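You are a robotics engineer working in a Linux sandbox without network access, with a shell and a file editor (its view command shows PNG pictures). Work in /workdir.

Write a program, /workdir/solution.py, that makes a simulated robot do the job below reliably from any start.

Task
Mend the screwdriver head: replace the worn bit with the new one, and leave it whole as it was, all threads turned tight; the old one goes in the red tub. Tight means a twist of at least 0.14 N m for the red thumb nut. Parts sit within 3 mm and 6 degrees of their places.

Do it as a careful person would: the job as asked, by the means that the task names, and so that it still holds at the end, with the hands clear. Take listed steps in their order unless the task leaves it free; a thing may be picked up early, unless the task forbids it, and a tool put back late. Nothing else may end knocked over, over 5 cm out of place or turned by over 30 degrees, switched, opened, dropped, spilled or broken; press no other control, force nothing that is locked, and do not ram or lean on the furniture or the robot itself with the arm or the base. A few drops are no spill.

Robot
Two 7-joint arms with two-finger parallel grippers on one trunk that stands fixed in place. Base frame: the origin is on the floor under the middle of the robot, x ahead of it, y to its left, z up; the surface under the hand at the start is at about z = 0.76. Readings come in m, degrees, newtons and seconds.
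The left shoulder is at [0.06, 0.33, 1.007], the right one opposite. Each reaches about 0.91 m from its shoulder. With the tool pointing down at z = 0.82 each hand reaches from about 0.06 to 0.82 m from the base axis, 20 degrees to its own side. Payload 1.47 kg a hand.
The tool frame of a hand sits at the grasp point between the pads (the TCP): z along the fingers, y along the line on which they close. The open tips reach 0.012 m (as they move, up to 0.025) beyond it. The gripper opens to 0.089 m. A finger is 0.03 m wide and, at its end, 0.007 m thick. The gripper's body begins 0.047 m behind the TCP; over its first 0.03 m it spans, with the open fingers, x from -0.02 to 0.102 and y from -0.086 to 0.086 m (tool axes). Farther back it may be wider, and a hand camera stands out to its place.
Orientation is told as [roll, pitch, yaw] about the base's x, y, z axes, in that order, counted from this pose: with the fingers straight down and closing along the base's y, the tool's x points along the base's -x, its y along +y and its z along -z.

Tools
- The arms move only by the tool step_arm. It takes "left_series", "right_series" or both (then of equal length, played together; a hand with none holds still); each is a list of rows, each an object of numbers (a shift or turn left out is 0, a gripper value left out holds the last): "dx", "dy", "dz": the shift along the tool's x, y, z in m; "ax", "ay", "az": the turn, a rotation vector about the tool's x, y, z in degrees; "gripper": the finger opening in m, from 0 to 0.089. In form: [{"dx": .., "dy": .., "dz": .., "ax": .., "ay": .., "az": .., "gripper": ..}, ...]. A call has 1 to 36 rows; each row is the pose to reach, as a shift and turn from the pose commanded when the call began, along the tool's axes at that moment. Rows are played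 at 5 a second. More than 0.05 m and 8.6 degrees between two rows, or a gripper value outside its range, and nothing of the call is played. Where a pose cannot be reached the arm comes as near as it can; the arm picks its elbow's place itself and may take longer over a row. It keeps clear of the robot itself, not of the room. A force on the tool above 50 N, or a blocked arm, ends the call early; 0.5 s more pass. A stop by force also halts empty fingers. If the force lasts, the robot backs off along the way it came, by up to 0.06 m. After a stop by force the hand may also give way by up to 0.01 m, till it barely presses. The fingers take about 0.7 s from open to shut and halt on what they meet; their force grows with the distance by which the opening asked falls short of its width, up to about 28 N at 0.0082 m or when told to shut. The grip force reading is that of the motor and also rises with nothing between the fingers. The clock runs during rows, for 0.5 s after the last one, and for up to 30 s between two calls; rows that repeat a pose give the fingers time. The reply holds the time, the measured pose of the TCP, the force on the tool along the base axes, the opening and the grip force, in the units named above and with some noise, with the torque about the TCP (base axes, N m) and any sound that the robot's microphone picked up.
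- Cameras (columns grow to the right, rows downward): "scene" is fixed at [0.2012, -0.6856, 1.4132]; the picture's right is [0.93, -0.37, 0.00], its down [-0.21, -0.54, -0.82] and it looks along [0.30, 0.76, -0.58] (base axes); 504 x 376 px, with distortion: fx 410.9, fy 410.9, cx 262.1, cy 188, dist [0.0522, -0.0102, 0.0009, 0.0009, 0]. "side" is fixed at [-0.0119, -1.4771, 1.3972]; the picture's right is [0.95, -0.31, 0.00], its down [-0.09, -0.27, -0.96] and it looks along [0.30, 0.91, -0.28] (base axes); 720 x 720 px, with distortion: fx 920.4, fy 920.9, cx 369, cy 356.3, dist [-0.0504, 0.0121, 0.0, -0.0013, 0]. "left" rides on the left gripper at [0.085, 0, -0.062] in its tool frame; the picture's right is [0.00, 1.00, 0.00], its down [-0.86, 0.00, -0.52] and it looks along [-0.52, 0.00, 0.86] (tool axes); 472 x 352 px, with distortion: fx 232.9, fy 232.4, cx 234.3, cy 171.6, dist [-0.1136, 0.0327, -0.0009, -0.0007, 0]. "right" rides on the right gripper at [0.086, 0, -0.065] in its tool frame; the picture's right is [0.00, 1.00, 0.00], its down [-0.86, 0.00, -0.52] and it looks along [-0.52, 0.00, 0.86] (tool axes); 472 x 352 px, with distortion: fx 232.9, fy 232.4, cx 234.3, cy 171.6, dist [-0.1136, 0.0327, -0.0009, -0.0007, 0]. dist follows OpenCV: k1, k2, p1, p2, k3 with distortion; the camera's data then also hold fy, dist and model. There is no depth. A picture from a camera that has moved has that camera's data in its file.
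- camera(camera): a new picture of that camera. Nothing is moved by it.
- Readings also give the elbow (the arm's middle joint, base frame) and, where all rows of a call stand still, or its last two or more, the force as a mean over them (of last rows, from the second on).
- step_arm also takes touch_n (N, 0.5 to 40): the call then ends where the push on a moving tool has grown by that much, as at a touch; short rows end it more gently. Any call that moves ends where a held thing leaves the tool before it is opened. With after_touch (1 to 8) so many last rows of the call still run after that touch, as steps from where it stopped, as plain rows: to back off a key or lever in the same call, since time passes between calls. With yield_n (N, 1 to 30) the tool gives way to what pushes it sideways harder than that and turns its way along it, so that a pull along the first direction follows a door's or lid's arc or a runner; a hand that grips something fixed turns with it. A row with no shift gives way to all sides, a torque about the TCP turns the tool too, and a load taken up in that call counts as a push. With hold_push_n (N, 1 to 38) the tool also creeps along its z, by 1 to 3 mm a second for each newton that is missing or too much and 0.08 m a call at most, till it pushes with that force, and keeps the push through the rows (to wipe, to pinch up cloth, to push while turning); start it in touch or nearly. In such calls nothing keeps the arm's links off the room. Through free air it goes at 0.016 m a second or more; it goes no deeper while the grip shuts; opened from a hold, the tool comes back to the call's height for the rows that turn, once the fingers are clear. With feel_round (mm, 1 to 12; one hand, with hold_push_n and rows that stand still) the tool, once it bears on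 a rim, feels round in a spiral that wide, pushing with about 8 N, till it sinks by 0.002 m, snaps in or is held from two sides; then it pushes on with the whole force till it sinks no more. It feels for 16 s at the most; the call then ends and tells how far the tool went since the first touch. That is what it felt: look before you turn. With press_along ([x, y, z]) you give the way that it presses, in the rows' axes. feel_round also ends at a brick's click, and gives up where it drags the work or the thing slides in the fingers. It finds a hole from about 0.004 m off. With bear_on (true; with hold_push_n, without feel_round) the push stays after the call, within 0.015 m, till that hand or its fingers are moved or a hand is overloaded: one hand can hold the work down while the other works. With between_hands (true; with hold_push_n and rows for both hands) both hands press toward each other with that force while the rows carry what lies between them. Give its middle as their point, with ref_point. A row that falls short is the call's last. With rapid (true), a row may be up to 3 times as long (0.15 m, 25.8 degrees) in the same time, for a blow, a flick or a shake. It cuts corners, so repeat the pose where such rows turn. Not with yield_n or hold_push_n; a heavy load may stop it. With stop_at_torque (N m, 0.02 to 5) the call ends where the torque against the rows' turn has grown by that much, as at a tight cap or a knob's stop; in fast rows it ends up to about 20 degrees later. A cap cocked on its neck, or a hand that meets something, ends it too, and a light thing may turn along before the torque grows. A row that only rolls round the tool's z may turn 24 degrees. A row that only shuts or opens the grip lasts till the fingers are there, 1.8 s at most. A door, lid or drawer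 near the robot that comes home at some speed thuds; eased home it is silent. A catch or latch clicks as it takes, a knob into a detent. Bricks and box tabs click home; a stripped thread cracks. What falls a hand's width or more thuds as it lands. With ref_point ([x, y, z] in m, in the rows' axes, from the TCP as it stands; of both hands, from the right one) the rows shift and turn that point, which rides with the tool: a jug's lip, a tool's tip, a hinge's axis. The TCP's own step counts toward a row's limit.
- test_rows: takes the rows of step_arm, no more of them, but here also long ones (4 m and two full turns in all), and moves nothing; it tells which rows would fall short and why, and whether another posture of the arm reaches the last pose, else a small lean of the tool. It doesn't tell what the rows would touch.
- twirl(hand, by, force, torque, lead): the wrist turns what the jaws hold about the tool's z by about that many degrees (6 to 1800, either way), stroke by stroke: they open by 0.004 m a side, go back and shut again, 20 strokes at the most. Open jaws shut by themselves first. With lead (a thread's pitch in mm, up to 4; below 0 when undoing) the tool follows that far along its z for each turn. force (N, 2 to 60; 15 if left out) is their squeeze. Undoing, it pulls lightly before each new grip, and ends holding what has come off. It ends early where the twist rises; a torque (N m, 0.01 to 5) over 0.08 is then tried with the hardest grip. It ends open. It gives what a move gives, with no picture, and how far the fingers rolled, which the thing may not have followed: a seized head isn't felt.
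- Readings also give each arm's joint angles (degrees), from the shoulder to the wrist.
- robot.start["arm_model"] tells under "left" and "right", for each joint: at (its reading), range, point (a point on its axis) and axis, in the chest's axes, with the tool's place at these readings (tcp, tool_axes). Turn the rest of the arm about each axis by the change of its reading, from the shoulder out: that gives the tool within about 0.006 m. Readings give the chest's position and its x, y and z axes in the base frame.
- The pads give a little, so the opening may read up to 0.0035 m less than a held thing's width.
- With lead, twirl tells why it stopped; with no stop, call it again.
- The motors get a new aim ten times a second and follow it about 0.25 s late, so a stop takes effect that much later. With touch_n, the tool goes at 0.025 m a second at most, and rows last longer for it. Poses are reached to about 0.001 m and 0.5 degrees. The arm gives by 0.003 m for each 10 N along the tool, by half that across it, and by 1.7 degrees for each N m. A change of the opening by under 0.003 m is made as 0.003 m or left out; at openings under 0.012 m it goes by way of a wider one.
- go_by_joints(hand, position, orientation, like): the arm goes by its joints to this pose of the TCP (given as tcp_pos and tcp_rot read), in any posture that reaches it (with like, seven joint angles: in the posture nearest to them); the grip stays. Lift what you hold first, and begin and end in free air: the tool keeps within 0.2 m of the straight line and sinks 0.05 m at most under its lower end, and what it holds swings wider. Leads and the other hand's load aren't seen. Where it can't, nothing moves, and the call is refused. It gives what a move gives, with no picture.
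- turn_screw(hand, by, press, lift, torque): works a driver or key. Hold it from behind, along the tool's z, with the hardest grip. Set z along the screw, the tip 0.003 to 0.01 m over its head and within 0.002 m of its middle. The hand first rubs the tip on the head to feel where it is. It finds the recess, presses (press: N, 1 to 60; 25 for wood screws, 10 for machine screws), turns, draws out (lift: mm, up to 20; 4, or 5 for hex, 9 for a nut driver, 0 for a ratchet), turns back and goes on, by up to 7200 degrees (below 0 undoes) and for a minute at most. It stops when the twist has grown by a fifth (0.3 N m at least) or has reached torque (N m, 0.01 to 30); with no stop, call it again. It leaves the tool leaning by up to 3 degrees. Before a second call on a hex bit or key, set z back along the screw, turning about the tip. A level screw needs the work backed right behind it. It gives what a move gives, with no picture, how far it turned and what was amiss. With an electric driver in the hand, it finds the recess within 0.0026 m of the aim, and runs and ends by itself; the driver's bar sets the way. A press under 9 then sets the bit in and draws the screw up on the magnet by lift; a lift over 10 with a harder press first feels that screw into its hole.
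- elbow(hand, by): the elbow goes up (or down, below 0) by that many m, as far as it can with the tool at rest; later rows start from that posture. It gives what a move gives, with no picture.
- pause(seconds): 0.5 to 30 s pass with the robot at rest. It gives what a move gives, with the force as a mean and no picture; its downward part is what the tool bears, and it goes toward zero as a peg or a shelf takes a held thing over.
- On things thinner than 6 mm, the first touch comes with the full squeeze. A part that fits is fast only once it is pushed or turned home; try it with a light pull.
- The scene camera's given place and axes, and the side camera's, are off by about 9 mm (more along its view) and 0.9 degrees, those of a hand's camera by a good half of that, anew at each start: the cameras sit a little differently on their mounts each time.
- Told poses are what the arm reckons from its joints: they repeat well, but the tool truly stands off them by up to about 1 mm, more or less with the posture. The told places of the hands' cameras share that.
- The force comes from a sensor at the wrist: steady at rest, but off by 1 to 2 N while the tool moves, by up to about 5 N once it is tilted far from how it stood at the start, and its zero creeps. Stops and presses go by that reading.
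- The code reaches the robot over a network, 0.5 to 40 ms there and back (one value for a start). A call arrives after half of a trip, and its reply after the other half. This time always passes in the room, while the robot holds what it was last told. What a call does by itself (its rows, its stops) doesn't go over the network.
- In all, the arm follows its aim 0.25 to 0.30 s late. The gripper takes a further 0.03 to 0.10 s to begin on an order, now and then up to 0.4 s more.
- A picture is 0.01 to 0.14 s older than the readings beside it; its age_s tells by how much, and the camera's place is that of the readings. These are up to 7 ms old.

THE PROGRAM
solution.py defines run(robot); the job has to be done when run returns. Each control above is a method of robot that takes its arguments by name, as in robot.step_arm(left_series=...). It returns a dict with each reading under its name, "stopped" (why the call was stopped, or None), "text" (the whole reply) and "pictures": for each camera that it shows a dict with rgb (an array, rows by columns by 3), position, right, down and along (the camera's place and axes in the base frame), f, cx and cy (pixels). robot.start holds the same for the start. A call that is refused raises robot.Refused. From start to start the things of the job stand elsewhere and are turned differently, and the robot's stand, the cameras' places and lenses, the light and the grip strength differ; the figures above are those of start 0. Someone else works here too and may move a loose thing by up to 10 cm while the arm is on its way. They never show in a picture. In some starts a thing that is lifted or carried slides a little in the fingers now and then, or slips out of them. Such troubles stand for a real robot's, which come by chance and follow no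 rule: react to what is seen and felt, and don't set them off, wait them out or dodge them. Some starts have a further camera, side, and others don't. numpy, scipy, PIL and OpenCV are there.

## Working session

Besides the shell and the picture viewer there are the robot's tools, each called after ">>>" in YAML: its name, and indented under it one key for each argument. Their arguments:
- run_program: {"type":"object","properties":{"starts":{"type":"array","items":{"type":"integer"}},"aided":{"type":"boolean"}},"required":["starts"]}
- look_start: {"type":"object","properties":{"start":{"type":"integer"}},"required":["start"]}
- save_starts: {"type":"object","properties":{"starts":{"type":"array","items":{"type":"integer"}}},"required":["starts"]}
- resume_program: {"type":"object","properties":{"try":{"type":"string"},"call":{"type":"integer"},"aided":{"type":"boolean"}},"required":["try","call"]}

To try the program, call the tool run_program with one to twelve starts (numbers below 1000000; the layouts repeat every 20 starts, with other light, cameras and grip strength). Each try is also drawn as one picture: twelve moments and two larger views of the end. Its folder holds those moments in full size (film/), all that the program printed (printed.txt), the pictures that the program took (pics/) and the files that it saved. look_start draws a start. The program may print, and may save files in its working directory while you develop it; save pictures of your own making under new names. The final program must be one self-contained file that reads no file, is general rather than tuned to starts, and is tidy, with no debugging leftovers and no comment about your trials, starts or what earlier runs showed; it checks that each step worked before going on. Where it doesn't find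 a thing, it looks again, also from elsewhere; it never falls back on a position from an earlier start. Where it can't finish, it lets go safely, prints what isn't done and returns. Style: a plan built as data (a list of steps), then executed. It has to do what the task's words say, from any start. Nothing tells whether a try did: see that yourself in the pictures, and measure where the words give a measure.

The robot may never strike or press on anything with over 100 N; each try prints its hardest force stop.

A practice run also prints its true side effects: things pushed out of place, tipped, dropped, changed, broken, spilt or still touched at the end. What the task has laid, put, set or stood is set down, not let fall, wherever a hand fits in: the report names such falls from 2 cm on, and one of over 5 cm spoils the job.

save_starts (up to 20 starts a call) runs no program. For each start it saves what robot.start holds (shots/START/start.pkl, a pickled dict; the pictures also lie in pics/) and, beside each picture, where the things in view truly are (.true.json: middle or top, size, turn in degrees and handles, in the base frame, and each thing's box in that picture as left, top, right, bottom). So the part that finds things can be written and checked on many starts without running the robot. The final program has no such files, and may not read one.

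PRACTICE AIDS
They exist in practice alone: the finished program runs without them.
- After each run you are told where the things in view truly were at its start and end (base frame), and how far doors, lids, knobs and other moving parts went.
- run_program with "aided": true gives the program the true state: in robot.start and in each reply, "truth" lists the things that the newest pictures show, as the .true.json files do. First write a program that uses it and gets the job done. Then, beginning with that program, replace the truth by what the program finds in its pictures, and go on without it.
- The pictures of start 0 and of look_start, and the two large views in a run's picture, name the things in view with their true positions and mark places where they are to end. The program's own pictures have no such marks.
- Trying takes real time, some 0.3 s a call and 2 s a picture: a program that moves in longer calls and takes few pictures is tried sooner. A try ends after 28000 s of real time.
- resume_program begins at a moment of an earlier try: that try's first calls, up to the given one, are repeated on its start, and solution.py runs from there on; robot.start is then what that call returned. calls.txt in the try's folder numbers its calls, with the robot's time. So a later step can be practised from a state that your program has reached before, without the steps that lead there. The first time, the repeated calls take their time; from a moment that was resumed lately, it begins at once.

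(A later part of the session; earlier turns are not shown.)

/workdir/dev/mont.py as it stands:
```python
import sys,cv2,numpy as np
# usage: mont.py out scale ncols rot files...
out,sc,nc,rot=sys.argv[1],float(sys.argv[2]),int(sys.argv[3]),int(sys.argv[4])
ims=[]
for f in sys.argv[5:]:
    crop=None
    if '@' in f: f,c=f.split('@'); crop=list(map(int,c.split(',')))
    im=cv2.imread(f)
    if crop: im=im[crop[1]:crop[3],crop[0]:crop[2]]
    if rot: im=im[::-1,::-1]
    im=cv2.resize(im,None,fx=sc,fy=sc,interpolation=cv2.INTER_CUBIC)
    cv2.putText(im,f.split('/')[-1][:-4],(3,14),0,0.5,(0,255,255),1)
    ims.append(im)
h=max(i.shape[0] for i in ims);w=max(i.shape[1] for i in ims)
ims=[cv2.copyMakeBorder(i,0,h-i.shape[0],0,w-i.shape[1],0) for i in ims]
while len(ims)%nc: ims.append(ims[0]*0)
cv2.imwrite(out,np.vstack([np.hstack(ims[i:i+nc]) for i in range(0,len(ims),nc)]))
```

```bash
cd /workdir; D=$(ls -d runs/* | tail -1); echo $D; ls $D;  python3 dev/mont.py m.png 1 3 1 $D/held*.png $D/put*.png $D/yoke.png; cat $D/printed.txt | sed 's/ j \[.*\] STOP: None//' | cut -c1-400 | head -40
```

```text
runs/005_start2
calls.txt
film
film.png
held0.json
held0.png
held1.json
held1.png
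pics
printed.txt
put0.json
put0.png
put1.json
put1.png
solution.py
tw00.json
tw00.png
tw10.json
tw10.png
yoke.json
yoke.png
twirl t 238.7 [0.4677, -0.2745, 0.9239] [-1.0, 0.2, -14.6] F [-0.1, -0.3, -0.2] T [0.04, -0.02, -0.01] w 0.022 g 28.0 j [12.9, -7.7, -4.6, 132.7, -1.8, 55.6, -156.0] STOP: it has come off its thread and is still held
['fingers rolled: -720.0', 'strokes: 5', 'stopped: it has come off its thread and is still held'] 72.4899754524231
    T red thumb nut [0.434, -0.202, 0.891] [0.022, 0.021, 0.012] -65.0 0 [0.885, 0.897]
    T red thumb nut [0.468, -0.275, 0.902] [0.022, 0.021, 0.012] 70.0 2 [0.895, 0.908]
up t 241.3 [0.4674, -0.2746, 0.9699] [-1.0, 0.2, -14.7] F [0.2, -0.5, -0.5] T [0.06, 0.03, 0.01] w 0.022 g 27.6
down t 270.9 [0.4205, -0.0817, 0.7885] [0.0, 0.7, 81.1] F [-0.3, -0.4, 0.6] T [0.05, -0.03, 0.0] w 0.022 g 27.9 j [137.8, -92.2, -84.6, 127.9, -88.4, 96.4, -175.4] STOP: stopped in row 11 (right hand): the force on the tool changed by as much as was asked; the commanded pose now lies on the row's line, as far along as the tool got
    T service stand [0.451, -0.238, 0.83] [0.15, 0.11, 0.139] -65.0 0 [0.76, 0.899]
    T new bit [0.397, -0.403, 0.8] [0.006, 0.006, 0.068] -123.0 0 [0.766, 0.834]
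    T brass barrel [0.451, -0.238, 0.848] [0.026, 0.025, 0.05] -65.0 0 [0.823, 0.873]
    T nose yoke [0.443, -0.242, 0.897] [0.1, 0.043, 0.048] -65.0 0 [0.873, 0.921]
    T red thumb nut [0.434, -0.202, 0.891] [0.022, 0.021, 0.012] -65.0 0 [0.885, 0.897]
    T red thumb nut [0.42, -0.082, 0.766] [0.022, 0.021, 0.012] 165.0 0 [0.76, 0.772]
    T red tub [0.434, 0.128, 0.777] [0.125, 0.092, 0.034] -68.0 0 [0.76, 0.794]
    T green bit stand [0.397, -0.403, 0.769] [0.06, 0.06, 0.018] -123.0 0 [0.76, 0.778]
    T reject tub [0.775, 0.142, 0.777] [0.125, 0.092, 0.034] -87.0 0 [0.76, 0.794]
twirl t 279.8 [0.4225, -0.1011, 0.9785] [0.2, 0.5, 86.0] F [0.3, -0.1, 0.1] T [0.01, 0.02, 0.0] w 0.0 g 23.1 j [167.3, -111.4, -35.8, 114.8, -91.0, 147.5, -175.3] STOP: the jaws are shut, and hold nothing
['fingers rolled: 0.0', 'strokes: 0', 'stopped: the jaws are shut, and hold nothing'] 1.6221914291381836
    T red thumb nut [0.434, -0.202, 0.891] [0.022, 0.021, 0.012] -65.0 0 [0.885, 0.897]
    T red thumb nut [0.42, -0.082, 0.766] [0.022, 0.021, 0.012] 165.0 0 [0.76, 0.772]
up t 280.8 [0.4223, -0.1019, 0.9714] [0.5, 1.0, 85.9] F [0.1, 0.0, 0.3] T [0.01, 0.0, 0.0] w 0.0 g 22.7
down t 314.0 [0.4503, -0.0857, 0.8269] [2.2, 3.2, 77.5] F [0.2, -0.7, 0.2] T [0.1, 0.02, -0.01] w 0.0 g 22.9
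    T service stand [0.451, -0.238, 0.83] [0.15, 0.11, 0.139] -65.0 0 [0.76, 0.899]
    T new bit [0.397, -0.403, 0.8] [0.006, 0.006, 0.068] -123.0 0 [0.766, 0.834]
    T brass barrel [0.451, -0.238, 0.848] [0.026, 0.025, 0.05] -65.0 0 [0.823, 0.873]
    T nose yoke [0.444, -0.242, 0.897] [0.1, 0.043, 0.048] -65.0 0 [0.873, 0.921]
    T red thumb nut [0.434, -0.202, 0.891] [0.022, 0.021, 0.012] -65.0 0 [0.885, 0.897]
    T red thumb nut [0.42, -0.082, 0.766] [0.022, 0.021, 0.012] 165.0 0 [0.76, 0.772]
    T red tub [0.434, 0.128, 0.777] [0.125, 0.092, 0.034] -68.0 0 [0.76, 0.794]
    T green bit stand [0.397, -0.403, 0.769] [0.06, 0.06, 0.018] -123.0 0 [0.76, 0.778]
    T reject tub [0.775, 0.142, 0.777] [0.125, 0.092, 0.034] -87.0 0 [0.76, 0.794]
```

```bash
cd /workdir; cat > dev/base2.py <<'E'
import numpy as np, cv2, json, time
from scipy.spatial.transform import Rotation as Rot
Z=np.array([0,0,1.])
R0=np.diag([-1.,1.,-1.])
def rpy2R(r): return Rot.from_euler('xyz',r,degrees=True).as_matrix()@R0
def R2rpy(R): return Rot.from_matrix(R@R0).as_euler('xyz',degrees=True)
def wrap(a): return (a+180)%360-180
def unit(deg): return np.array([np.cos(np.radians(deg)),np.sin(np.radians(deg)),0])
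def row(d=(0,0,0),a=(0,0,0),grip=None):
    r=dict(zip(['dx','dy','dz','ax','ay','az'],map(float,np.r_[d,a])))
    if grip is not None: r['gripper']=float(grip)
    return r
class Arm:
    def __init__(s,robot,side,st): s.r=robot; s.side=side; s.st=st; s.sg=1 if side=='right' else -1; s.sync()
    def sync(s): s.cp,s.cr=s.p,s.rpy
    @property
    def last(s): return s.st['last']
    @property
    def p(s): return np.array(s.last[s.side+'_tcp_pos'])
    @property
    def rpy(s): return np.array(s.last[s.side+'_tcp_rot'])
    @property
    def R(s): return rpy2R(s.rpy)
    @property
    def F(s): return np.array(s.last[s.side+'_contact_force'])
    @property
    def T(s): return np.array(s.last[s.side+'_torque'])
    @property
    def w(s): return s.last[s.side+'_grip_width']
    @property
    def q(s): return np.array(s.last[s.side+'_joint angles'])
    def phi(s,p): return np.degrees(np.arctan2(p[1]+0.33*s.sg,p[0]-0.06))
    def call(s,name,**k):
        r=getattr(s.r,name)(**k)
        if s.side+'_tcp_pos' in r: s.st['last']=r
        return r
    def rows(s,rows,**k): return s.call('step_arm',**{s.side+'_series':rows},**k)
    def path(s,poses,**k):
        """poses: list of (p,rpy,grip)"""
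        for i in range(0,len(poses),36):
            Ra=rpy2R(s.cr); ch=poses[i:i+36]
            r=s.rows([row(Ra.T@(p-s.cp),Rot.from_matrix(Ra.T@rpy2R(o)).as_rotvec(degrees=True),g) for p,o,g in ch],**k)
            if r['stopped'] or 'hold_push_n' in k or 'yield_n' in k: s.sync(); return r
            s.cp,s.cr=ch[-1][0].copy(),ch[-1][1].copy()
            if np.linalg.norm(s.cp-s.p)>0.008: print('FAR',s.cp,s.p,extra(r)); s.sync()
        return r
    def line(s,p0,o0,p1,o1,grip=None,step=0.04,astep=8):
        n=int(max(1,np.ceil(np.linalg.norm(p1-p0)/step),np.ceil(np.linalg.norm(o1-o0)/astep)))
        return [(p0+(p1-p0)*i/n,o0+(o1-o0)*i/n,grip) for i in range(1,n+1)]
    def move(s,p,psi=None,grip=None,pitch=0,step=0.04,astep=8,hold=0,**k):
        p=np.array(p,float); o=s.cr.copy()
        if psi is not None:
            j7=s.sg*s.q[6]+s.phi(p)-s.phi(s.cp)
            d=wrap(psi-o[2]); d=min([d-360,d,d+360],key=lambda x:abs(j7-x))
            o=np.array([0,pitch,o[2]+d])
            if abs(d)>40 and np.abs(o[:2]-s.cr[:2]).max()<1.5:
                o1=o.copy(); o1[:2]=s.cr[:2]
                if abs(j7-s.phi(p)+s.phi(s.cp)-d)<170: s.path(s.line(s.cp,s.cr,s.cp,o1,grip,astep=22))
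        P=s.line(s.cp,s.cr,p,o,grip,step,astep)
        return s.path(P+P[-1:]*hold,**k)
    def shift(s,d,**k): return s.move(s.cp+d,**k)
    def toz(s,z,**k): return s.move([s.cp[0],s.cp[1],z],**k)
    def grip(s,w,hold=1): return s.path([(s.cp,s.cr,w)]*(1+hold))
    def jump(s,p,psi):
        phi=s.phi(p)
        r=s.call('go_by_joints',hand=s.side,position=list(map(float,p)),orientation=[0,0,float(wrap(psi))],like=[float(s.sg*phi),0.,0.,110.,0.,70.,float(s.sg*wrap(phi-psi+180))])
        s.cp,s.cr=np.array(p,float),np.array([0,0,wrap(psi)],float)
        return r
    def show(s,tag=''):
        l=s.last; q=s.side
        print(tag,'t',l['time_s'],l[q+'_tcp_pos'],l[q+'_tcp_rot'],'e',np.round((s.p-s.cp)*1000,1).tolist(),'F',l[q+'_contact_force'],'T',l[q+'_torque'],'w',l[q+'_grip_width'],'g',l[q+'_grasp_force'],'j7',s.q[6],*[x[:230] for x in extra(l)])
def extra(r):
    return [l.replace("; the commanded pose now lies on the row's line, as far along as the tool got",'').replace('the force on the tool changed by as much as was asked','TOUCH') for l in r['text'].split('\n') if not l.startswith(('left_','right_','chest','time_s','right joints allow','left joints allow'))]
def save(name,pic,r=None):
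    cv2.imwrite(name+'.png',pic['rgb'][:,:,::-1])
    d={k:(v.tolist() if hasattr(v,'tolist') else v) for k,v in pic.items() if k!='rgb'}
    if r is not None:
        d['read']={k:v for k,v in r.items() if k not in('pictures','text','arm_model')}
    json.dump(d,open(name+'.json','w'))
def thing(r,name):
    return [t for t in r.get('truth',[]) if t['name']==name]
def snap(A,n,cam=None):
    cam=cam or A.side
    r=A.r.camera(camera=cam); save(n,r['pictures'][cam],dict(A.last,truth=r.get('truth'))); return r
def tr(r,*only):
    for t in r.get('truth',[]):
        if any(k in t['name'] for k in only): print('    T',t['name'],t.get('centre'),t.get('size'),t.get('yaw'),t.get('tilt'),t.get('foot_top_z'))
E
cat > dev/e5.py <<'E'
def stroke(A,deg,lead,opening=0.030):
    """grip, turn by deg (yaw), open, turn back"""
    p,o=A.cp.copy(),A.cr.copy(); p1=p+Z*lead*deg/360; o1=o+[0,0,deg]
    P=[(p,o,0.0)]+A.line(p,o,p1,o1,0.0,astep=23)
    r=A.path(P+P[-1:]); A.show(' turned')
    P=[(p1,o1,opening)]+A.line(p1,o1,p1,o,opening,astep=23)
    return P
def run(robot):
    st={'last':robot.start}
    A=Arm(robot,'right',st); L=Arm(robot,'left',st)
    S=np.array([0.4509,-0.2385,0]); yaw=-65
    ex=unit(yaw); psi=yaw+180
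    for k,N in enumerate([S+0.04*ex,S-0.04*ex]):
        lo=A.phi(N)+30
        if k: A.toz(0.98); A.move(N+Z*0.98,lo,grip=0.030); A.move(N+Z*0.912,lo,hold=1,touch_n=4)
        else: A.move(A.cp,lo,grip=0.030); A.move(N+Z*0.9163,lo)
        for i in range(10):
            P=stroke(A,299,0.001)
            if i>=(1 if k==0 else 6):
                z=A.cp[2]
                A.toz(z+0.003,step=0.001,hold=2); A.show('pull')
                if A.F[2]>-2: break
                A.toz(z)
            A.path(P)
        tr(snap(A,f'off{k}'),'nut')
        A.toz(0.97,step=0.01); A.show('up')
        P=np.array([0.42+0.06*k,-0.08,0])
        A.move(P+Z*0.97,psi); snap(A,f'held{k}')
        A.move(P+Z*0.795); A.toz(0.78,touch_n=3,step=0.002); A.show('down')
        A.grip(0.034); tr(snap(A,f'put{k}'),'nut')
    A.toz(0.98); A.move(S+Z*0.97,psi,grip=0.045); snap(A,'yoke')
E
cat dev/base2.py dev/e5.py > solution.py
```

```text
(no output)
```

>>> resume_program:
  try: "004_start2"
  call: 47
  aided: true

```text
start 2: the program ran to its end; ended at 292 s after 50 calls; force stops 0; side effects: none; picture: runs/006_start2/film.png
truly, at the start (base frame, m): service stand middle [0.451, -0.238, 0.83], turned -65.0 degrees; new bit middle [0.397, -0.403, 0.8], turned -123.0 degrees; brass barrel middle [0.451, -0.238, 0.848], turned -65.0 degrees; nose yoke middle [0.443, -0.242, 0.897], turned -65.0 degrees; red thumb nut middle [0.434, -0.202, 0.891], turned -65.0 degrees; red thumb nut middle [0.468, -0.275, 0.891], turned -65.0 degrees; head scrap top [0.434, 0.128, 0.764], turned -68.0 degrees; red tub middle [0.434, 0.128, 0.777], turned -68.0 degrees; green bit stand middle [0.397, -0.403, 0.769], turned -123.0 degrees; screwdriver head leaflet middle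 [0.738, -0.16, 0.893], turned -91.0 degrees; separator door middle [0.654, -0.666, 0.974], turned to 0.0 degrees (shut 0.0, open 110.0); round sticker middle [0.622, -0.247, 0.76], turned -21.0 degrees; module holder middle [0.557, 0.263, 0.775], turned -88.0 degrees; vibration dial middle [0.646, -0.733, 1.068], turned to -0.0 degrees (shut -110.0, open 110.0)
truly, at the end (base frame, m): service stand middle [0.451, -0.238, 0.83], turned -65.0 degrees; new bit middle [0.397, -0.403, 0.8], turned -123.0 degrees; brass barrel middle [0.451, -0.238, 0.848], turned -65.0 degrees; nose yoke middle [0.443, -0.242, 0.897], turned -65.0 degrees; red thumb nut middle [0.48, -0.08, 0.766], turned -67.0 degrees; red thumb nut middle [0.42, -0.08, 0.766], turned 89.0 degrees; head scrap top [0.434, 0.128, 0.764], turned -68.0 degrees; tape strip middle [0.575, -0.31, 0.76], turned -91.0 degrees; green bit stand middle [0.397, -0.403, 0.769], turned -123.0 degrees; round sticker middle [0.622, -0.247, 0.76], turned -21.0 degrees; screwdriver head leaflet middle [0.738, -0.16, 0.893], turned -91.0 degrees; torn foam tray middle [0.669, -0.466, 0.767], turned -94.0 degrees; red tub middle [0.434, 0.128, 0.777], turned -68.0 degrees
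truly, parts that move: separator door turns from 0 (shut) to 110 (open) degrees: 0 at the start, 0 to 0 on the way, 0 at the end; vibration dial turns from -110 (shut) to 110 (open) degrees: -0 at the start, -0 to -0 on the way, -0 at the end; screwdriver trigger turns from 0 (shut) to 3 (open) degrees: -0 at the start, -0 to -0 on the way, -0 at the end
1] w 0.0217 g 27.6 j7 -148.1
down t 208.3 [0.42, -0.0799, 0.7877] [-0.2, -0.1, 115.3] e [0.0, 0.0, 0.0] F [0.2, -0.1, 0.5] T [0.0, 0.03, 0.0] w 0.0217 g 27.9 j7 107.6 stopped in row 6 (right hand): TOUCH
    T red thumb nut [0.434, -0.202, 0.891] [0.022, 0.021, 0.012] -65.0 0 [0.885, 0.897]
    T red thumb nut [0.42, -0.08, 0.766] [0.022, 0.021, 0.012] 89.0 0 [0.76, 0.772]
 turned t 221.3 [0.4339, -0.2021, 0.9126] [-0.1, -0.1, -12.3] e [-0.1, 0.1, -0.2] F [0.1, -0.8, 0.0] T [-0.01, 0.05, 0.02] w 0.0213 g 27.6 j7 -148.1
 turned t 228.7 [0.4342, -0.2022, 0.9138] [0.0, -0.1, -12.4] e [0.2, 0.0, 0.1] F [-0.3, -0.9, 0.1] T [0.01, -0.02, 0.02] w 0.0213 g 28.3 j7 -148.0
 turned t 236.2 [0.4343, -0.2022, 0.9143] [-0.1, 0.0, -12.2] e [0.3, 0.0, -0.2] F [0.1, -0.9, 0.1] T [0.18, -0.03, 0.01] w 0.022 g 27.9 j7 -148.0
 turned t 243.6 [0.4343, -0.2024, 0.9157] [-0.1, -0.1, -12.4] e [0.3, -0.2, 0.4] F [2.2, -1.8, 0.2] T [-0.02, -0.04, -0.02] w 0.0217 g 27.7 j7 -147.8
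 turned t 250.9 [0.4347, -0.2022, 0.9161] [-0.1, -0.1, -12.2] e [0.7, 0.0, -0.1] F [2.7, -1.9, -0.2] T [0.03, 0.04, -0.03] w 0.0209 g 28.3 j7 -148.0
 turned t 258.3 [0.4344, -0.2023, 0.9175] [-0.2, -0.1, -12.4] e [0.4, -0.1, 0.5] F [0.2, -0.6, 0.3] T [-0.01, 0.01, 0.02] w 0.0217 g 28.0 j7 -147.6
 turned t 265.8 [0.4347, -0.202, 0.9177] [-0.2, -0.1, -12.0] e [0.7, 0.2, -0.1] F [2.7, -1.9, -0.1] T [-0.04, 0.01, 0.02] w 0.022 g 27.6 j7 -148.1
pull t 267.6 [0.4346, -0.202, 0.9177] [-0.3, -0.1, -12.1] e [0.6, 0.2, -3.1] F [5.9, -0.4, -5.8] T [-0.1, -0.07, 0.0] w 0.022 g 27.6 j7 -147.8
 turned t 276.0 [0.4341, -0.2018, 0.9186] [-0.2, 0.1, -12.2] e [0.1, 0.4, -0.0] F [0.4, -0.4, 0.2] T [0.04, 0.04, -0.01] w 0.0213 g 27.8 j7 -147.9
pull t 277.8 [0.4342, -0.2019, 0.9215] [-0.2, 0.1, -12.3] e [0.2, 0.3, -0.1] F [0.3, -0.2, 0.0] T [0.03, 0.02, 0.0] w 0.0213 g 28.1 j7 -147.8
    T red thumb nut [0.434, -0.202, 0.9] [0.022, 0.021, 0.012] 166.0 0 [0.894, 0.906]
    T red thumb nut [0.42, -0.08, 0.766] [0.022, 0.021, 0.012] 89.0 0 [0.76, 0.772]
up t 279.4 [0.434, -0.2021, 0.9705] [-0.2, 0.1, -12.3] e [0.0, 0.1, 0.5] F [0.2, -0.1, -0.1] T [0.01, 0.03, 0.0] w 0.0213 g 27.9 j7 -147.7
down t 287.0 [0.4804, -0.0795, 0.7881] [0.1, 0.2, 114.9] e [0.0, 0.0, 0.0] F [-0.1, -0.5, 0.3] T [0.06, -0.03, 0.0] w 0.0213 g 28.0 j7 107.0 stopped in row 6 (right hand): TOUCH
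    T red thumb nut [0.48, -0.08, 0.766] [0.022, 0.021, 0.012] -67.0 0 [0.76, 0.772]
    T red thumb nut [0.42, -0.08, 0.766] [0.022, 0.021, 0.012] 89.0 0 [0.76, 0.772]
```

```bash
cd /workdir; D=$(ls -d runs/* | tail -1); echo $D; tail -1 $D/calls.txt;  python3 dev/mont.py m.png 1 3 1 $D/held*.png $D/put*.png $D/yoke.png; cat $D/printed.txt | head -22
```

```text
runs/006_start2
97 291.6 s camera
 turned t 189.2 [0.4681, -0.2752, 0.9174] [0.2, -0.1, -23.0] e [0.3, -0.4, 0.3] F [-0.4, -1.0, 0.1] T [0.04, -0.01, -0.01] w 0.0213 g 28.2 j7 -148.8
 turned t 196.9 [0.4681, -0.2747, 0.9178] [-0.1, 0.1, -23.2] e [0.3, 0.1, -0.2] F [0.3, -0.4, 0.0] T [0.0, 0.03, -0.01] w 0.0217 g 28.0 j7 -148.4
pull t 198.7 [0.4679, -0.2748, 0.921] [-0.1, 0.1, -23.3] e [0.1, -0.0, 0.0] F [0.4, -0.1, -0.2] T [0.0, 0.04, 0.0] w 0.0217 g 27.8 j7 -148.3
    T red thumb nut [0.434, -0.202, 0.891] [0.022, 0.021, 0.012] -65.0 0 [0.885, 0.897]
    T red thumb nut [0.468, -0.274, 0.899] [0.022, 0.021, 0.012] -49.0 0 [0.893, 0.905]
up t 200.3 [0.468, -0.2745, 0.9704] [0.0, 0.0, -23.3] e [0.2, 0.3, 0.4] F [0.5, -0.2, -0.2] T [0.01, 0.06, 0.01] w 0.0217 g 27.6 j7 -148.1
down t 208.3 [0.42, -0.0799, 0.7877] [-0.2, -0.1, 115.3] e [0.0, 0.0, 0.0] F [0.2, -0.1, 0.5] T [0.0, 0.03, 0.0] w 0.0217 g 27.9 j7 107.6 stopped in row 6 (right hand): TOUCH
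    T red thumb nut [0.434, -0.202, 0.891] [0.022, 0.021, 0.012] -65.0 0 [0.885, 0.897]
    T red thumb nut [0.42, -0.08, 0.766] [0.022, 0.021, 0.012] 89.0 0 [0.76, 0.772]
 turned t 221.3 [0.4339, -0.2021, 0.9126] [-0.1, -0.1, -12.3] e [-0.1, 0.1, -0.2] F [0.1, -0.8, 0.0] T [-0.01, 0.05, 0.02] w 0.0213 g 27.6 j7 -148.1
 turned t 228.7 [0.4342, -0.2022, 0.9138] [0.0, -0.1, -12.4] e [0.2, 0.0, 0.1] F [-0.3, -0.9, 0.1] T [0.01, -0.02, 0.02] w 0.0213 g 28.3 j7 -148.0
 turned t 236.2 [0.4343, -0.2022, 0.9143] [-0.1, 0.0, -12.2] e [0.3, 0.0, -0.2] F [0.1, -0.9, 0.1] T [0.18, -0.03, 0.01] w 0.022 g 27.9 j7 -148.0
 turned t 243.6 [0.4343, -0.2024, 0.9157] [-0.1, -0.1, -12.4] e [0.3, -0.2, 0.4] F [2.2, -1.8, 0.2] T [-0.02, -0.04, -0.02] w 0.0217 g 27.7 j7 -147.8
 turned t 250.9 [0.4347, -0.2022, 0.9161] [-0.1, -0.1, -12.2] e [0.7, 0.0, -0.1] F [2.7, -1.9, -0.2] T [0.03, 0.04, -0.03] w 0.0209 g 28.3 j7 -148.0
 turned t 258.3 [0.4344, -0.2023, 0.9175] [-0.2, -0.1, -12.4] e [0.4, -0.1, 0.5] F [0.2, -0.6, 0.3] T [-0.01, 0.01, 0.02] w 0.0217 g 28.0 j7 -147.6
 turned t 265.8 [0.4347, -0.202, 0.9177] [-0.2, -0.1, -12.0] e [0.7, 0.2, -0.1] F [2.7, -1.9, -0.1] T [-0.04, 0.01, 0.02] w 0.022 g 27.6 j7 -148.1
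pull t 267.6 [0.4346, -0.202, 0.9177] [-0.3, -0.1, -12.1] e [0.6, 0.2, -3.1] F [5.9, -0.4, -5.8] T [-0.1, -0.07, 0.0] w 0.022 g 27.6 j7 -147.8
 turned t 276.0 [0.4341, -0.2018, 0.9186] [-0.2, 0.1, -12.2] e [0.1, 0.4, -0.0] F [0.4, -0.4, 0.2] T [0.04, 0.04, -0.01] w 0.0213 g 27.8 j7 -147.9
pull t 277.8 [0.4342, -0.2019, 0.9215] [-0.2, 0.1, -12.3] e [0.2, 0.3, -0.1] F [0.3, -0.2, 0.0] T [0.03, 0.02, 0.0] w 0.0213 g 28.1 j7 -147.8
    T red thumb nut [0.434, -0.202, 0.9] [0.022, 0.021, 0.012] 166.0 0 [0.894, 0.906]
    T red thumb nut [0.42, -0.08, 0.766] [0.022, 0.021, 0.012] 89.0 0 [0.76, 0.772]
up t 279.4 [0.434, -0.2021, 0.9705] [-0.2, 0.1, -12.3] e [0.0, 0.1, 0.5] F [0.2, -0.1, -0.1] T [0.01, 0.03, 0.0] w 0.0213 g 27.9 j7 -147.7
```

View /workdir/m.png

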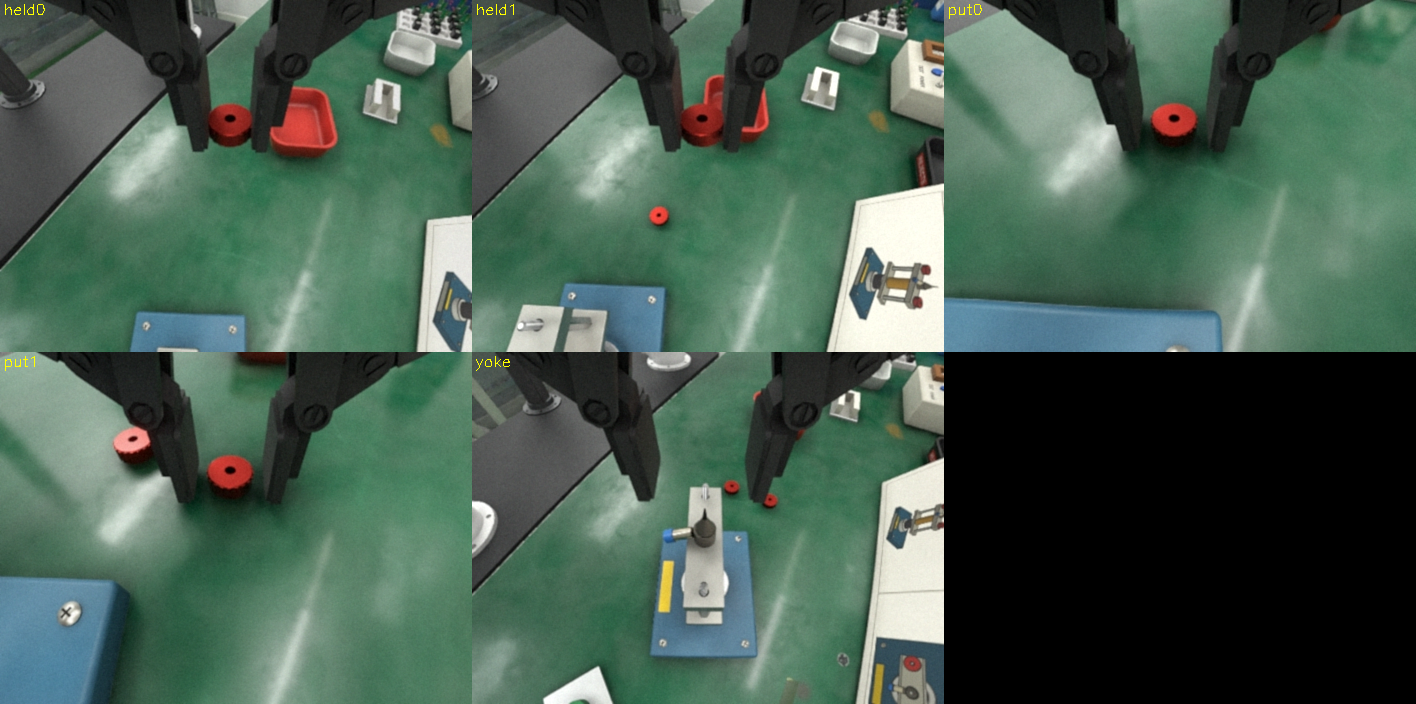

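```bash
cd /workdir; cat > dev/e6.py <<'E'
PARTS=('yoke','barrel','spring','collar','bit')
def put(A,P,psi,z,w,n,zs=0.98):
    A.move(P+Z*zs,psi); snap(A,'held_'+n)
    A.toz(z+0.006); A.toz(z-0.006,touch_n=3,step=0.002); A.show('down')
    A.grip(w); tr(snap(A,'put_'+n),n); A.toz(zs)
def run(robot):
    st={'last':robot.start}
    A=Arm(robot,'right',st); L=Arm(robot,'left',st)
    S=np.array([0.4510,-0.2384,0]); yaw=-65
    ex=unit(yaw); psi=yaw+180
    A.move(S+0.023*ex+Z*0.97,psi,grip=0.036); A.toz(0.899,touch_n=4,hold=1); A.show('at yoke')
    A.grip(0); A.show('grip'); snap(A,'g_yoke')
    for z in (0.905,0.915,0.93):
        A.toz(z,step=0.004,touch_n=12); A.show('lift')
    A.toz(0.98); tr(snap(A,'y_up'),*PARTS)
    put(A,np.array([0.56,-0.10,0]),psi,0.786,0.036,'yoke')
    A.move(S+Z*0.98,psi,grip=0.06); tr(snap(A,'b0'),*PARTS)
    A.toz(0.93);  tr(snap(A,'b1'),*PARTS)
    A.grip(0.038); A.toz(0.872,touch_n=4,hold=1); A.show('at barrel')
    A.grip(0); A.show('grip'); snap(A,'g_barrel')
    for z in (0.88,0.90,0.93,0.96):
        A.toz(z,step=0.004,touch_n=12); A.show('lift')
    A.toz(1.0); tr(snap(A,'b_up'),*PARTS)
    put(A,np.array([0.44,-0.01,0]),psi,0.809,0.04,'barrel',1.0)
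    A.move(S+Z*0.98,psi,grip=0.089); A.toz(0.93);  tr(snap(A,'s0'),*PARTS)
    for i,(ps,pit,d) in enumerate([(yaw+90+180,0,0.13),(yaw+90+180,-25,0.13),(yaw+90+180,25,0.15)]):
        R=rpy2R([0,pit,ps]); p=S+Z*0.86-R@np.array([-0.519,0,0.855])*d-R@np.array([0.086,0,-0.065])
        A.toz(0.96); A.move([p[0],p[1],0.96],ps,pitch=pit); A.move(p,ps,pitch=pit,touch_n=4); A.show(); snap(A,f's{i+1}')
    A.toz(0.98); A.move(S+Z*0.98,ps)
E
cat dev/base2.py dev/e6.py > solution.py
```

```text
(no output)
```

>>> resume_program:
  try: "006_start2"
  call: 97
  aided: true

```text
start 2: the program ran to its end; ended at 359 s after 55 calls; force stops 0; side effects: none; picture: runs/007_start2/film.png
truly, at the start (base frame, m): service stand middle [0.451, -0.238, 0.83], turned -65.0 degrees; new bit middle [0.397, -0.403, 0.8], turned -123.0 degrees; brass barrel middle [0.451, -0.238, 0.848], turned -65.0 degrees; nose yoke middle [0.443, -0.242, 0.897], turned -65.0 degrees; red thumb nut middle [0.434, -0.202, 0.891], turned -65.0 degrees; red thumb nut middle [0.468, -0.275, 0.891], turned -65.0 degrees; head scrap top [0.434, 0.128, 0.764], turned -68.0 degrees; red tub middle [0.434, 0.128, 0.777], turned -68.0 degrees; green bit stand middle [0.397, -0.403, 0.769], turned -123.0 degrees; screwdriver head leaflet middle [0.738, -0.16, 0.893], turned -91.0 degrees; separator door middle [0.654, -0.666, 0.974], turned to 0.0 degrees (shut 0.0, open 110.0); round sticker middle [0.622, -0.247, 0.76], turned -21.0 degrees; module holder middle [0.557, 0.263, 0.775], turned -88.0 degrees; vibration dial middle [0.646, -0.733, 1.068], turned to -0.0 degrees (shut -110.0, open 110.0)
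truly, at the end (base frame, m): service stand middle [0.451, -0.238, 0.83], turned -65.0 degrees; new bit middle [0.397, -0.403, 0.8], turned -123.0 degrees; return spring middle [0.451, -0.238, 0.861], turned -65.0 degrees; brass barrel middle [0.439, -0.011, 0.785], turned -65.0 degrees; nose yoke middle [0.544, -0.082, 0.784], turned -65.0 degrees; black collar middle [0.451, -0.238, 0.84], turned -65.0 degrees; red thumb nut middle [0.48, -0.08, 0.766], turned -67.0 degrees; red thumb nut middle [0.42, -0.08, 0.766], turned 89.0 degrees; worn bit middle [0.451, -0.238, 0.859], turned -65.0 degrees; head scrap top [0.434, 0.128, 0.764], turned -68.0 degrees; tape strip middle [0.575, -0.31, 0.76], turned -91.0 degrees; green bit stand middle [0.397, -0.403, 0.769], turned -123.0 degrees; round sticker middle [0.622, -0.247, 0.76], turned -21.0 degrees; screwdriver head leaflet middle [0.738, -0.16, 0.893], turned -91.0 degrees; torn foam tray middle [0.669, -0.466, 0.767], turned -94.0 degrees; red tub middle [0.434, 0.128, 0.777], turned -68.0 degrees
truly, parts that move: separator door turns from 0 (shut) to 110 (open) degrees: 0 at the start, 0 to 0 on the way, 0 at the end; vibration dial turns from -110 (shut) to 110 (open) degrees: -0 at the start, -0 to -0 on the way, -0 at the end; screwdriver trigger turns from 0 (shut) to 3 (open) degrees: -0 at the start, -0 to -0 on the way, -0 at the end
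 F [0.1, -0.3, 0.7] T [0.02, 0.01, 0.0] w 0.0247 g 27.4 j7 76.8
lift t 322.2 [0.4507, -0.2391, 0.8792] [-0.1, 0.3, 115.1] e [-0.3, -0.7, -0.8] F [-0.1, -0.4, -0.8] T [0.05, -0.02, 0.0] w 0.0247 g 27.7 j7 76.5
lift t 324.0 [0.4501, -0.2389, 0.8993] [-0.1, 0.3, 115.1] e [-0.9, -0.5, -0.7] F [0.2, -0.4, -1.1] T [0.06, 0.01, 0.0] w 0.0247 g 27.4 j7 76.0
lift t 326.2 [0.4506, -0.2385, 0.9291] [-0.1, 0.3, 115.1] e [-0.4, -0.1, -0.9] F [0.2, -0.3, -0.4] T [0.03, 0.02, -0.01] w 0.0247 g 27.6 j7 75.4
lift t 328.4 [0.4501, -0.2387, 0.9599] [-0.1, 0.3, 115.1] e [-0.9, -0.3, -0.1] F [0.1, -0.2, -1.0] T [0.03, 0.01, 0.0] w 0.0247 g 27.6 j7 75.0
    T new bit [0.397, -0.403, 0.8] [0.006, 0.006, 0.068] -123.0 0 [0.766, 0.834]
    T return spring [0.451, -0.238, 0.861] [0.014, 0.013, 0.019] -65.0 0 [0.851, 0.87]
    T brass barrel [0.45, -0.239, 0.976] [0.026, 0.025, 0.05] -65.0 0 [0.951, 1.001]
    T nose yoke [0.544, -0.082, 0.784] [0.1, 0.043, 0.048] -65.0 0 [0.76, 0.808]
    T black collar [0.451, -0.238, 0.84] [0.019, 0.018, 0.022] -65.0 0 [0.829, 0.851]
    T worn bit [0.451, -0.238, 0.859] [0.006, 0.006, 0.068] -65.0 0 [0.825, 0.893]
    T green bit stand [0.397, -0.403, 0.769] [0.06, 0.06, 0.018] -123.0 0 [0.76, 0.778]
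down t 334.6 [0.4385, -0.0106, 0.8081] [-0.1, 0.1, 115.4] e [0.0, 0.0, 0.0] F [0.0, -0.4, 0.0] T [0.03, -0.01, 0.0] w 0.0247 g 27.9 j7 116.6 stopped in row 6 (right hand): TOUCH
    T brass barrel [0.439, -0.011, 0.785] [0.026, 0.025, 0.05] -65.0 0 [0.76, 0.81]
    T new bit [0.397, -0.403, 0.8] [0.006, 0.006, 0.068] -123.0 0 [0.766, 0.834]
    T return spring [0.451, -0.238, 0.861] [0.014, 0.013, 0.019] -65.0 0 [0.851, 0.87]
    T brass barrel [0.439, -0.011, 0.785] [0.026, 0.025, 0.05] -65.0 0 [0.76, 0.81]
    T nose yoke [0.544, -0.082, 0.784] [0.1, 0.043, 0.048] -65.0 0 [0.76, 0.808]
    T black collar [0.451, -0.238, 0.84] [0.019, 0.018, 0.022] -65.0 0 [0.829, 0.851]
    T worn bit [0.451, -0.238, 0.859] [0.006, 0.006, 0.068] -65.0 0 [0.825, 0.893]
    T green bit stand [0.397, -0.403, 0.769] [0.06, 0.06, 0.018] -123.0 0 [0.76, 0.778]
 t 346.4 [0.4335, -0.2461, 0.9061] [0.1, 0.0, -155.1] e [-0.7, 0.1, -0.0] F [0.3, -0.4, 0.0] T [0.06, 0.04, 0.0] w 0.0885 g 0.1 j7 -13.7
 t 351.4 [0.4531, -0.2374, 0.9093] [0.0, -25.1, -155.2] e [-0.4, -0.1, -0.4] F [0.0, -0.1, 0.5] T [0.01, -0.04, 0.0] w 0.0885 g 0.1 j7 -6.4
 t 356.8 [0.4196, -0.253, 0.9136] [-0.2, 24.5, -155.2] e [-0.5, -0.2, -0.3] F [0.3, 0.0, 0.1] T [-0.01, 0.03, 0.01] w 0.0885 g 0.0 j7 -27.7
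```

```bash
cd /workdir; D=$(ls -d runs/* | tail -1); echo $D; tail -1 $D/calls.txt;  python3 dev/mont.py m.png 1 4 1 $D/g_yoke.png $D/y_up.png $D/put_yoke.png $D/b0.png $D/b1.png $D/g_barrel.png $D/b_up.png $D/put_barrel.png;  python3 dev/mont.py m2.png 3 4 1 $D/s{0,1,2,3}.png@160,60,310,300; cat $D/printed.txt | head -24
```

```text
runs/007_start2
152 359.2 s step_arm
at yoke t 296.6 [0.4606, -0.2582, 0.899] [0.3, -0.3, 114.8] e [-0.1, 1.0, 0.0] F [0.2, -0.2, 0.2] T [0.02, 0.01, 0.0] w 0.0365 g 0.1 j7 73.1
grip t 297.8 [0.4605, -0.2581, 0.899] [0.3, -0.3, 114.8] e [-0.2, 1.1, 0.0] F [0.1, -0.1, 0.4] T [-0.02, -0.05, 0.0] w 0.0258 g 27.6 j7 73.1
lift t 298.8 [0.4613, -0.2587, 0.9047] [0.2, -0.3, 114.8] e [0.6, 0.5, -0.3] F [-0.5, -0.2, -1.3] T [0.03, -0.02, -0.01] w 0.0258 g 27.8 j7 73.0
lift t 300.0 [0.4609, -0.2586, 0.9152] [0.2, -0.3, 114.8] e [0.2, 0.6, 0.2] F [-0.1, -0.3, -1.2] T [0.02, -0.04, -0.01] w 0.0258 g 28.2 j7 72.8
lift t 301.3 [0.4614, -0.2588, 0.93] [0.3, -0.3, 114.8] e [0.7, 0.4, 0.0] F [0.2, -0.4, -1.5] T [0.03, 0.0, 0.0] w 0.0258 g 27.4 j7 72.6
    T new bit [0.397, -0.403, 0.8] [0.006, 0.006, 0.068] -123.0 0 [0.766, 0.834]
    T return spring [0.451, -0.238, 0.861] [0.014, 0.013, 0.019] -65.0 0 [0.851, 0.87]
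    T brass barrel [0.451, -0.238, 0.848] [0.026, 0.025, 0.05] -65.0 0 [0.823, 0.873]
    T nose yoke [0.444, -0.242, 0.978] [0.1, 0.043, 0.048] -65.0 0 [0.954, 1.002]
    T worn bit [0.451, -0.238, 0.859] [0.006, 0.006, 0.068] -65.0 0 [0.825, 0.893]
    T green bit stand [0.397, -0.403, 0.769] [0.06, 0.06, 0.018] -123.0 0 [0.76, 0.778]
down t 309.0 [0.5606, -0.0987, 0.7858] [0.2, -0.3, 114.8] e [0.0, 0.0, 0.0] F [0.4, 0.0, 0.1] T [0.05, 0.03, -0.02] w 0.0258 g 27.9 j7 99.7 stopped in row 7 (right hand): TOUCH
    T nose yoke [0.544, -0.082, 0.784] [0.1, 0.043, 0.048] -65.0 0 [0.76, 0.808]
    T new bit [0.397, -0.403, 0.8] [0.006, 0.006, 0.068] -123.0 0 [0.766, 0.834]
    T return spring [0.451, -0.238, 0.861] [0.014, 0.013, 0.019] -65.0 0 [0.851, 0.87]
    T brass barrel [0.451, -0.238, 0.848] [0.026, 0.025, 0.05] -65.0 0 [0.823, 0.873]
    T nose yoke [0.544, -0.082, 0.784] [0.1, 0.043, 0.048] -65.0 0 [0.76, 0.808]
    T worn bit [0.451, -0.238, 0.859] [0.006, 0.006, 0.068] -65.0 0 [0.825, 0.893]
    T green bit stand [0.397, -0.403, 0.769] [0.06, 0.06, 0.018] -123.0 0 [0.76, 0.778]
    T new bit [0.397, -0.403, 0.8] [0.006, 0.006, 0.068] -123.0 0 [0.766, 0.834]
    T return spring [0.451, -0.238, 0.861] [0.014, 0.013, 0.019] -65.0 0 [0.851, 0.87]
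    T brass barrel [0.451, -0.238, 0.848] [0.026, 0.025, 0.05] -65.0 0 [0.823, 0.873]
    T nose yoke [0.544, -0.082, 0.784] [0.1, 0.043, 0.048] -65.0 0 [0.76, 0.808]
    T worn bit [0.451, -0.238, 0.859] [0.006, 0.006, 0.068] -65.0 0 [0.825, 0.893]
```

View /workdir/m.png

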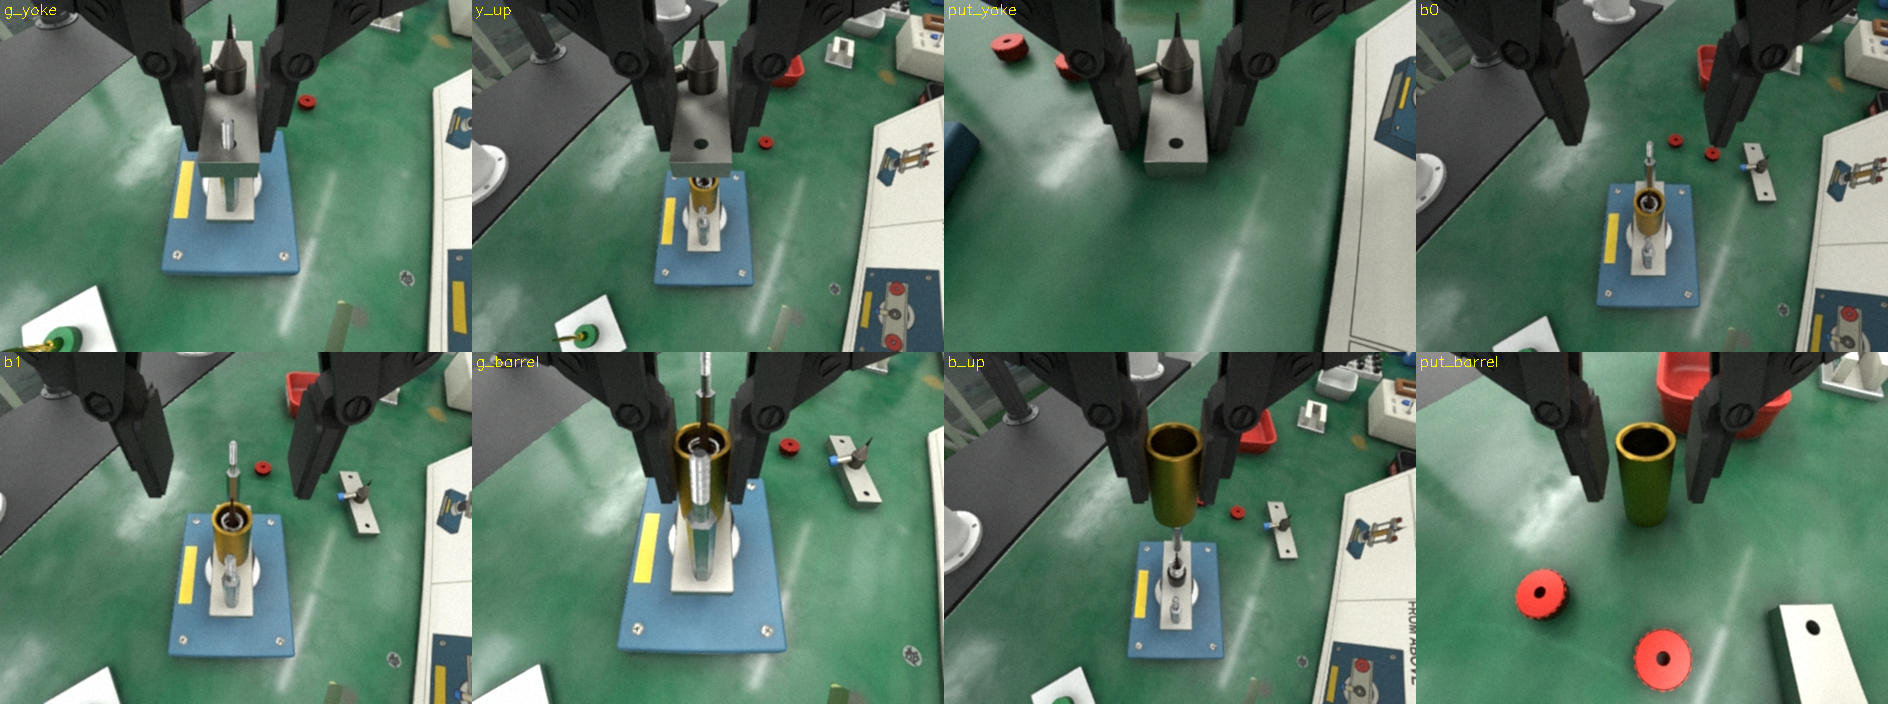

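View /workdir/m2.png

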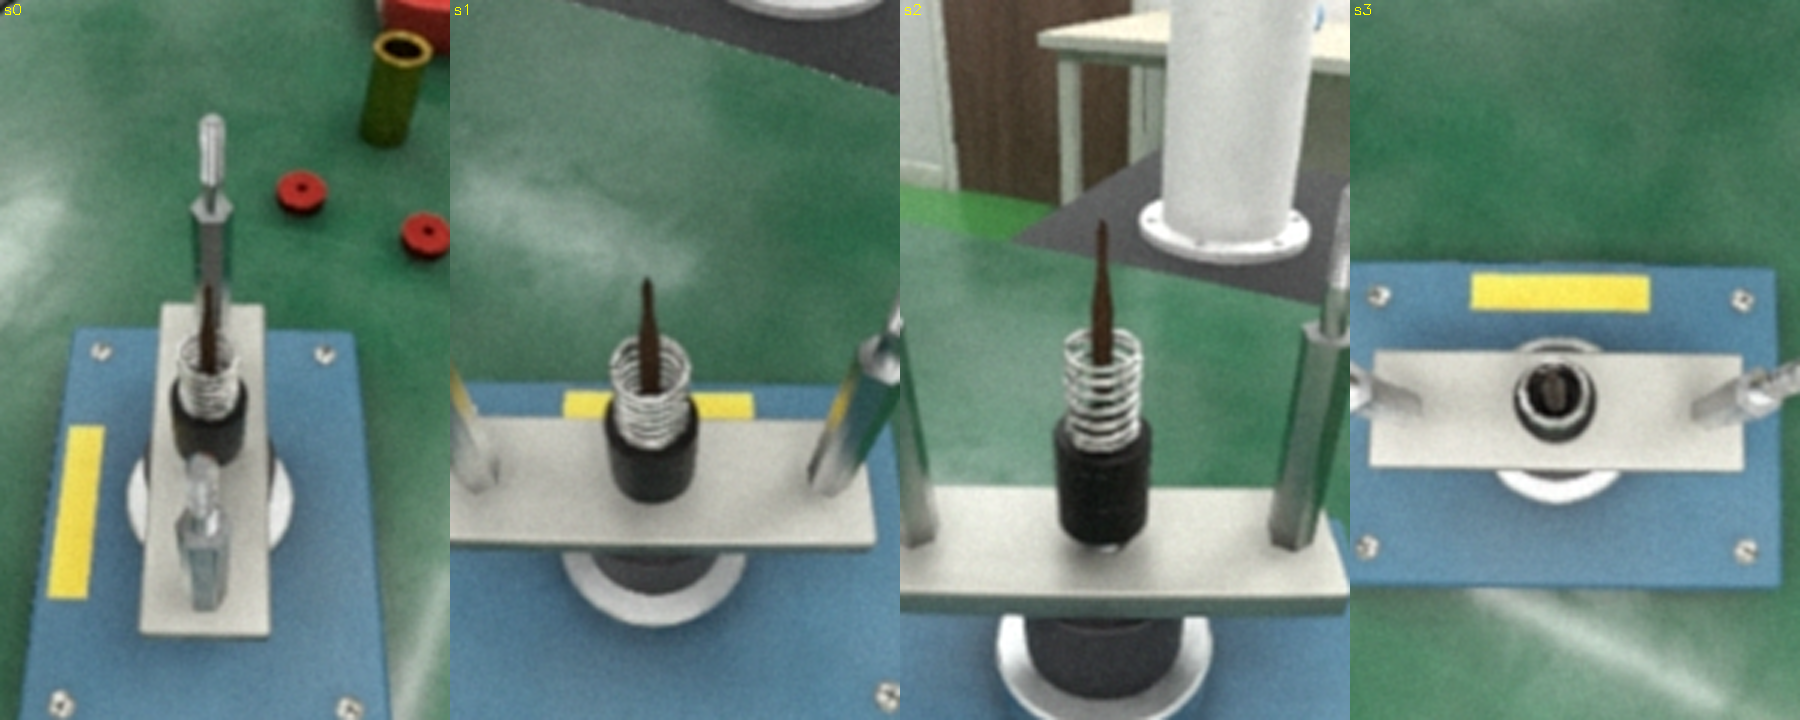

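```bash
cd /workdir; cat > dev/e7.py <<'E'
PARTS=('yoke','barrel','spring','collar','bit')
def put(A,P,psi,z,w,n,zs=0.98):
    A.move(P+Z*zs,psi); snap(A,'held_'+n)
    A.toz(z+0.006); A.toz(z-0.006,touch_n=2,step=0.002); A.show('down')
    A.grip(w); tr(snap(A,'put_'+n),n); A.toz(zs)
def run(robot):
    st={'last':robot.start}
    A=Arm(robot,'right',st); L=Arm(robot,'left',st)
    S=np.array([0.4508,-0.2385,0]); yaw=-65
    ex=unit(yaw); psi=yaw+180
    A.move(S+Z*0.97,psi,grip=0.028); A.toz(0.880,touch_n=4,hold=1); A.show('at spring'); snap(A,'a_spring')
    A.grip(0); A.show('grip'); tr(snap(A,'g_spring'),'spring')
    A.toz(0.93,step=0.005,touch_n=8); A.show('lift')
    A.toz(0.98)
    put(A,np.array([0.38,-0.04,0]),psi,0.789,0.028,'spring')
    A.move(S+Z*0.97,psi,grip=0.030); A.toz(0.858,touch_n=4,hold=1); A.show('at collar'); snap(A,'a_collar')
    A.grip(0); A.show('grip'); tr(snap(A,'g_collar'),'collar')
    for i in range(12):
        A.shift(Z*0.0015,hold=1); A.show('pull')
        if i>1 and A.F[2]>-1.5: break
    A.toz(0.94,step=0.005,touch_n=8); A.show('lift')
    A.toz(0.98)
    put(A,np.array([0.50,-0.02,0]),psi,0.789,0.030,'collar')
    A.move(S+Z*0.97,psi+90,grip=0.06); A.toz(0.92); tr(snap(A,'bit0'),'worn')
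    A.grip(0.016)
    R=rpy2R([0,-25,psi+90]); p=S+Z*0.868-R[:,2]*0.018
    A.move(p+Z*0.04,psi+90,pitch=-25); A.move(p,psi+90,pitch=-25,touch_n=3); A.show('at bit'); snap(A,'a_bit')
    A.grip(0); A.show('grip'); tr(snap(A,'g_bit'),'worn')
    A.shift(Z*0.03,step=0.004,touch_n=15); A.show('lift'); A.toz(1.0); tr(snap(A,'held_bit'),'worn')
    A.move(S+Z*1.0,psi+90); 
    R=rpy2R([0,0,psi+90]); p=S+Z*0.84-R@np.array([-0.519,0,0.855])*0.15-R@np.array([0.086,0,-0.065])
    A.move(S+Z*1.0+unit(psi+90)*0.06,psi+90); snap(A,'empty')
    T=np.array([0.434,0.128,0]); ps=210
    R=rpy2R([0,45,ps]); 
    A.move(T+Z*0.98,ps); A.move(T+Z*0.9+unit(ps)*0.025,ps,pitch=45); tr(snap(A,'tub0'),'worn','red tub'); A.show()
    A.toz(0.82);A.toz(0.77,touch_n=2,step=0.003); A.show('tub'); tr(snap(A,'tub1'),'worn','red tub')
    A.grip(0.016);tr(snap(A,'tub2'),'worn','red tub'); A.toz(0.95); A.move(A.cp,ps); snap(A,'tub3')
E
cat dev/base2.py dev/e7.py > solution.py
```

```text
(no output)
```

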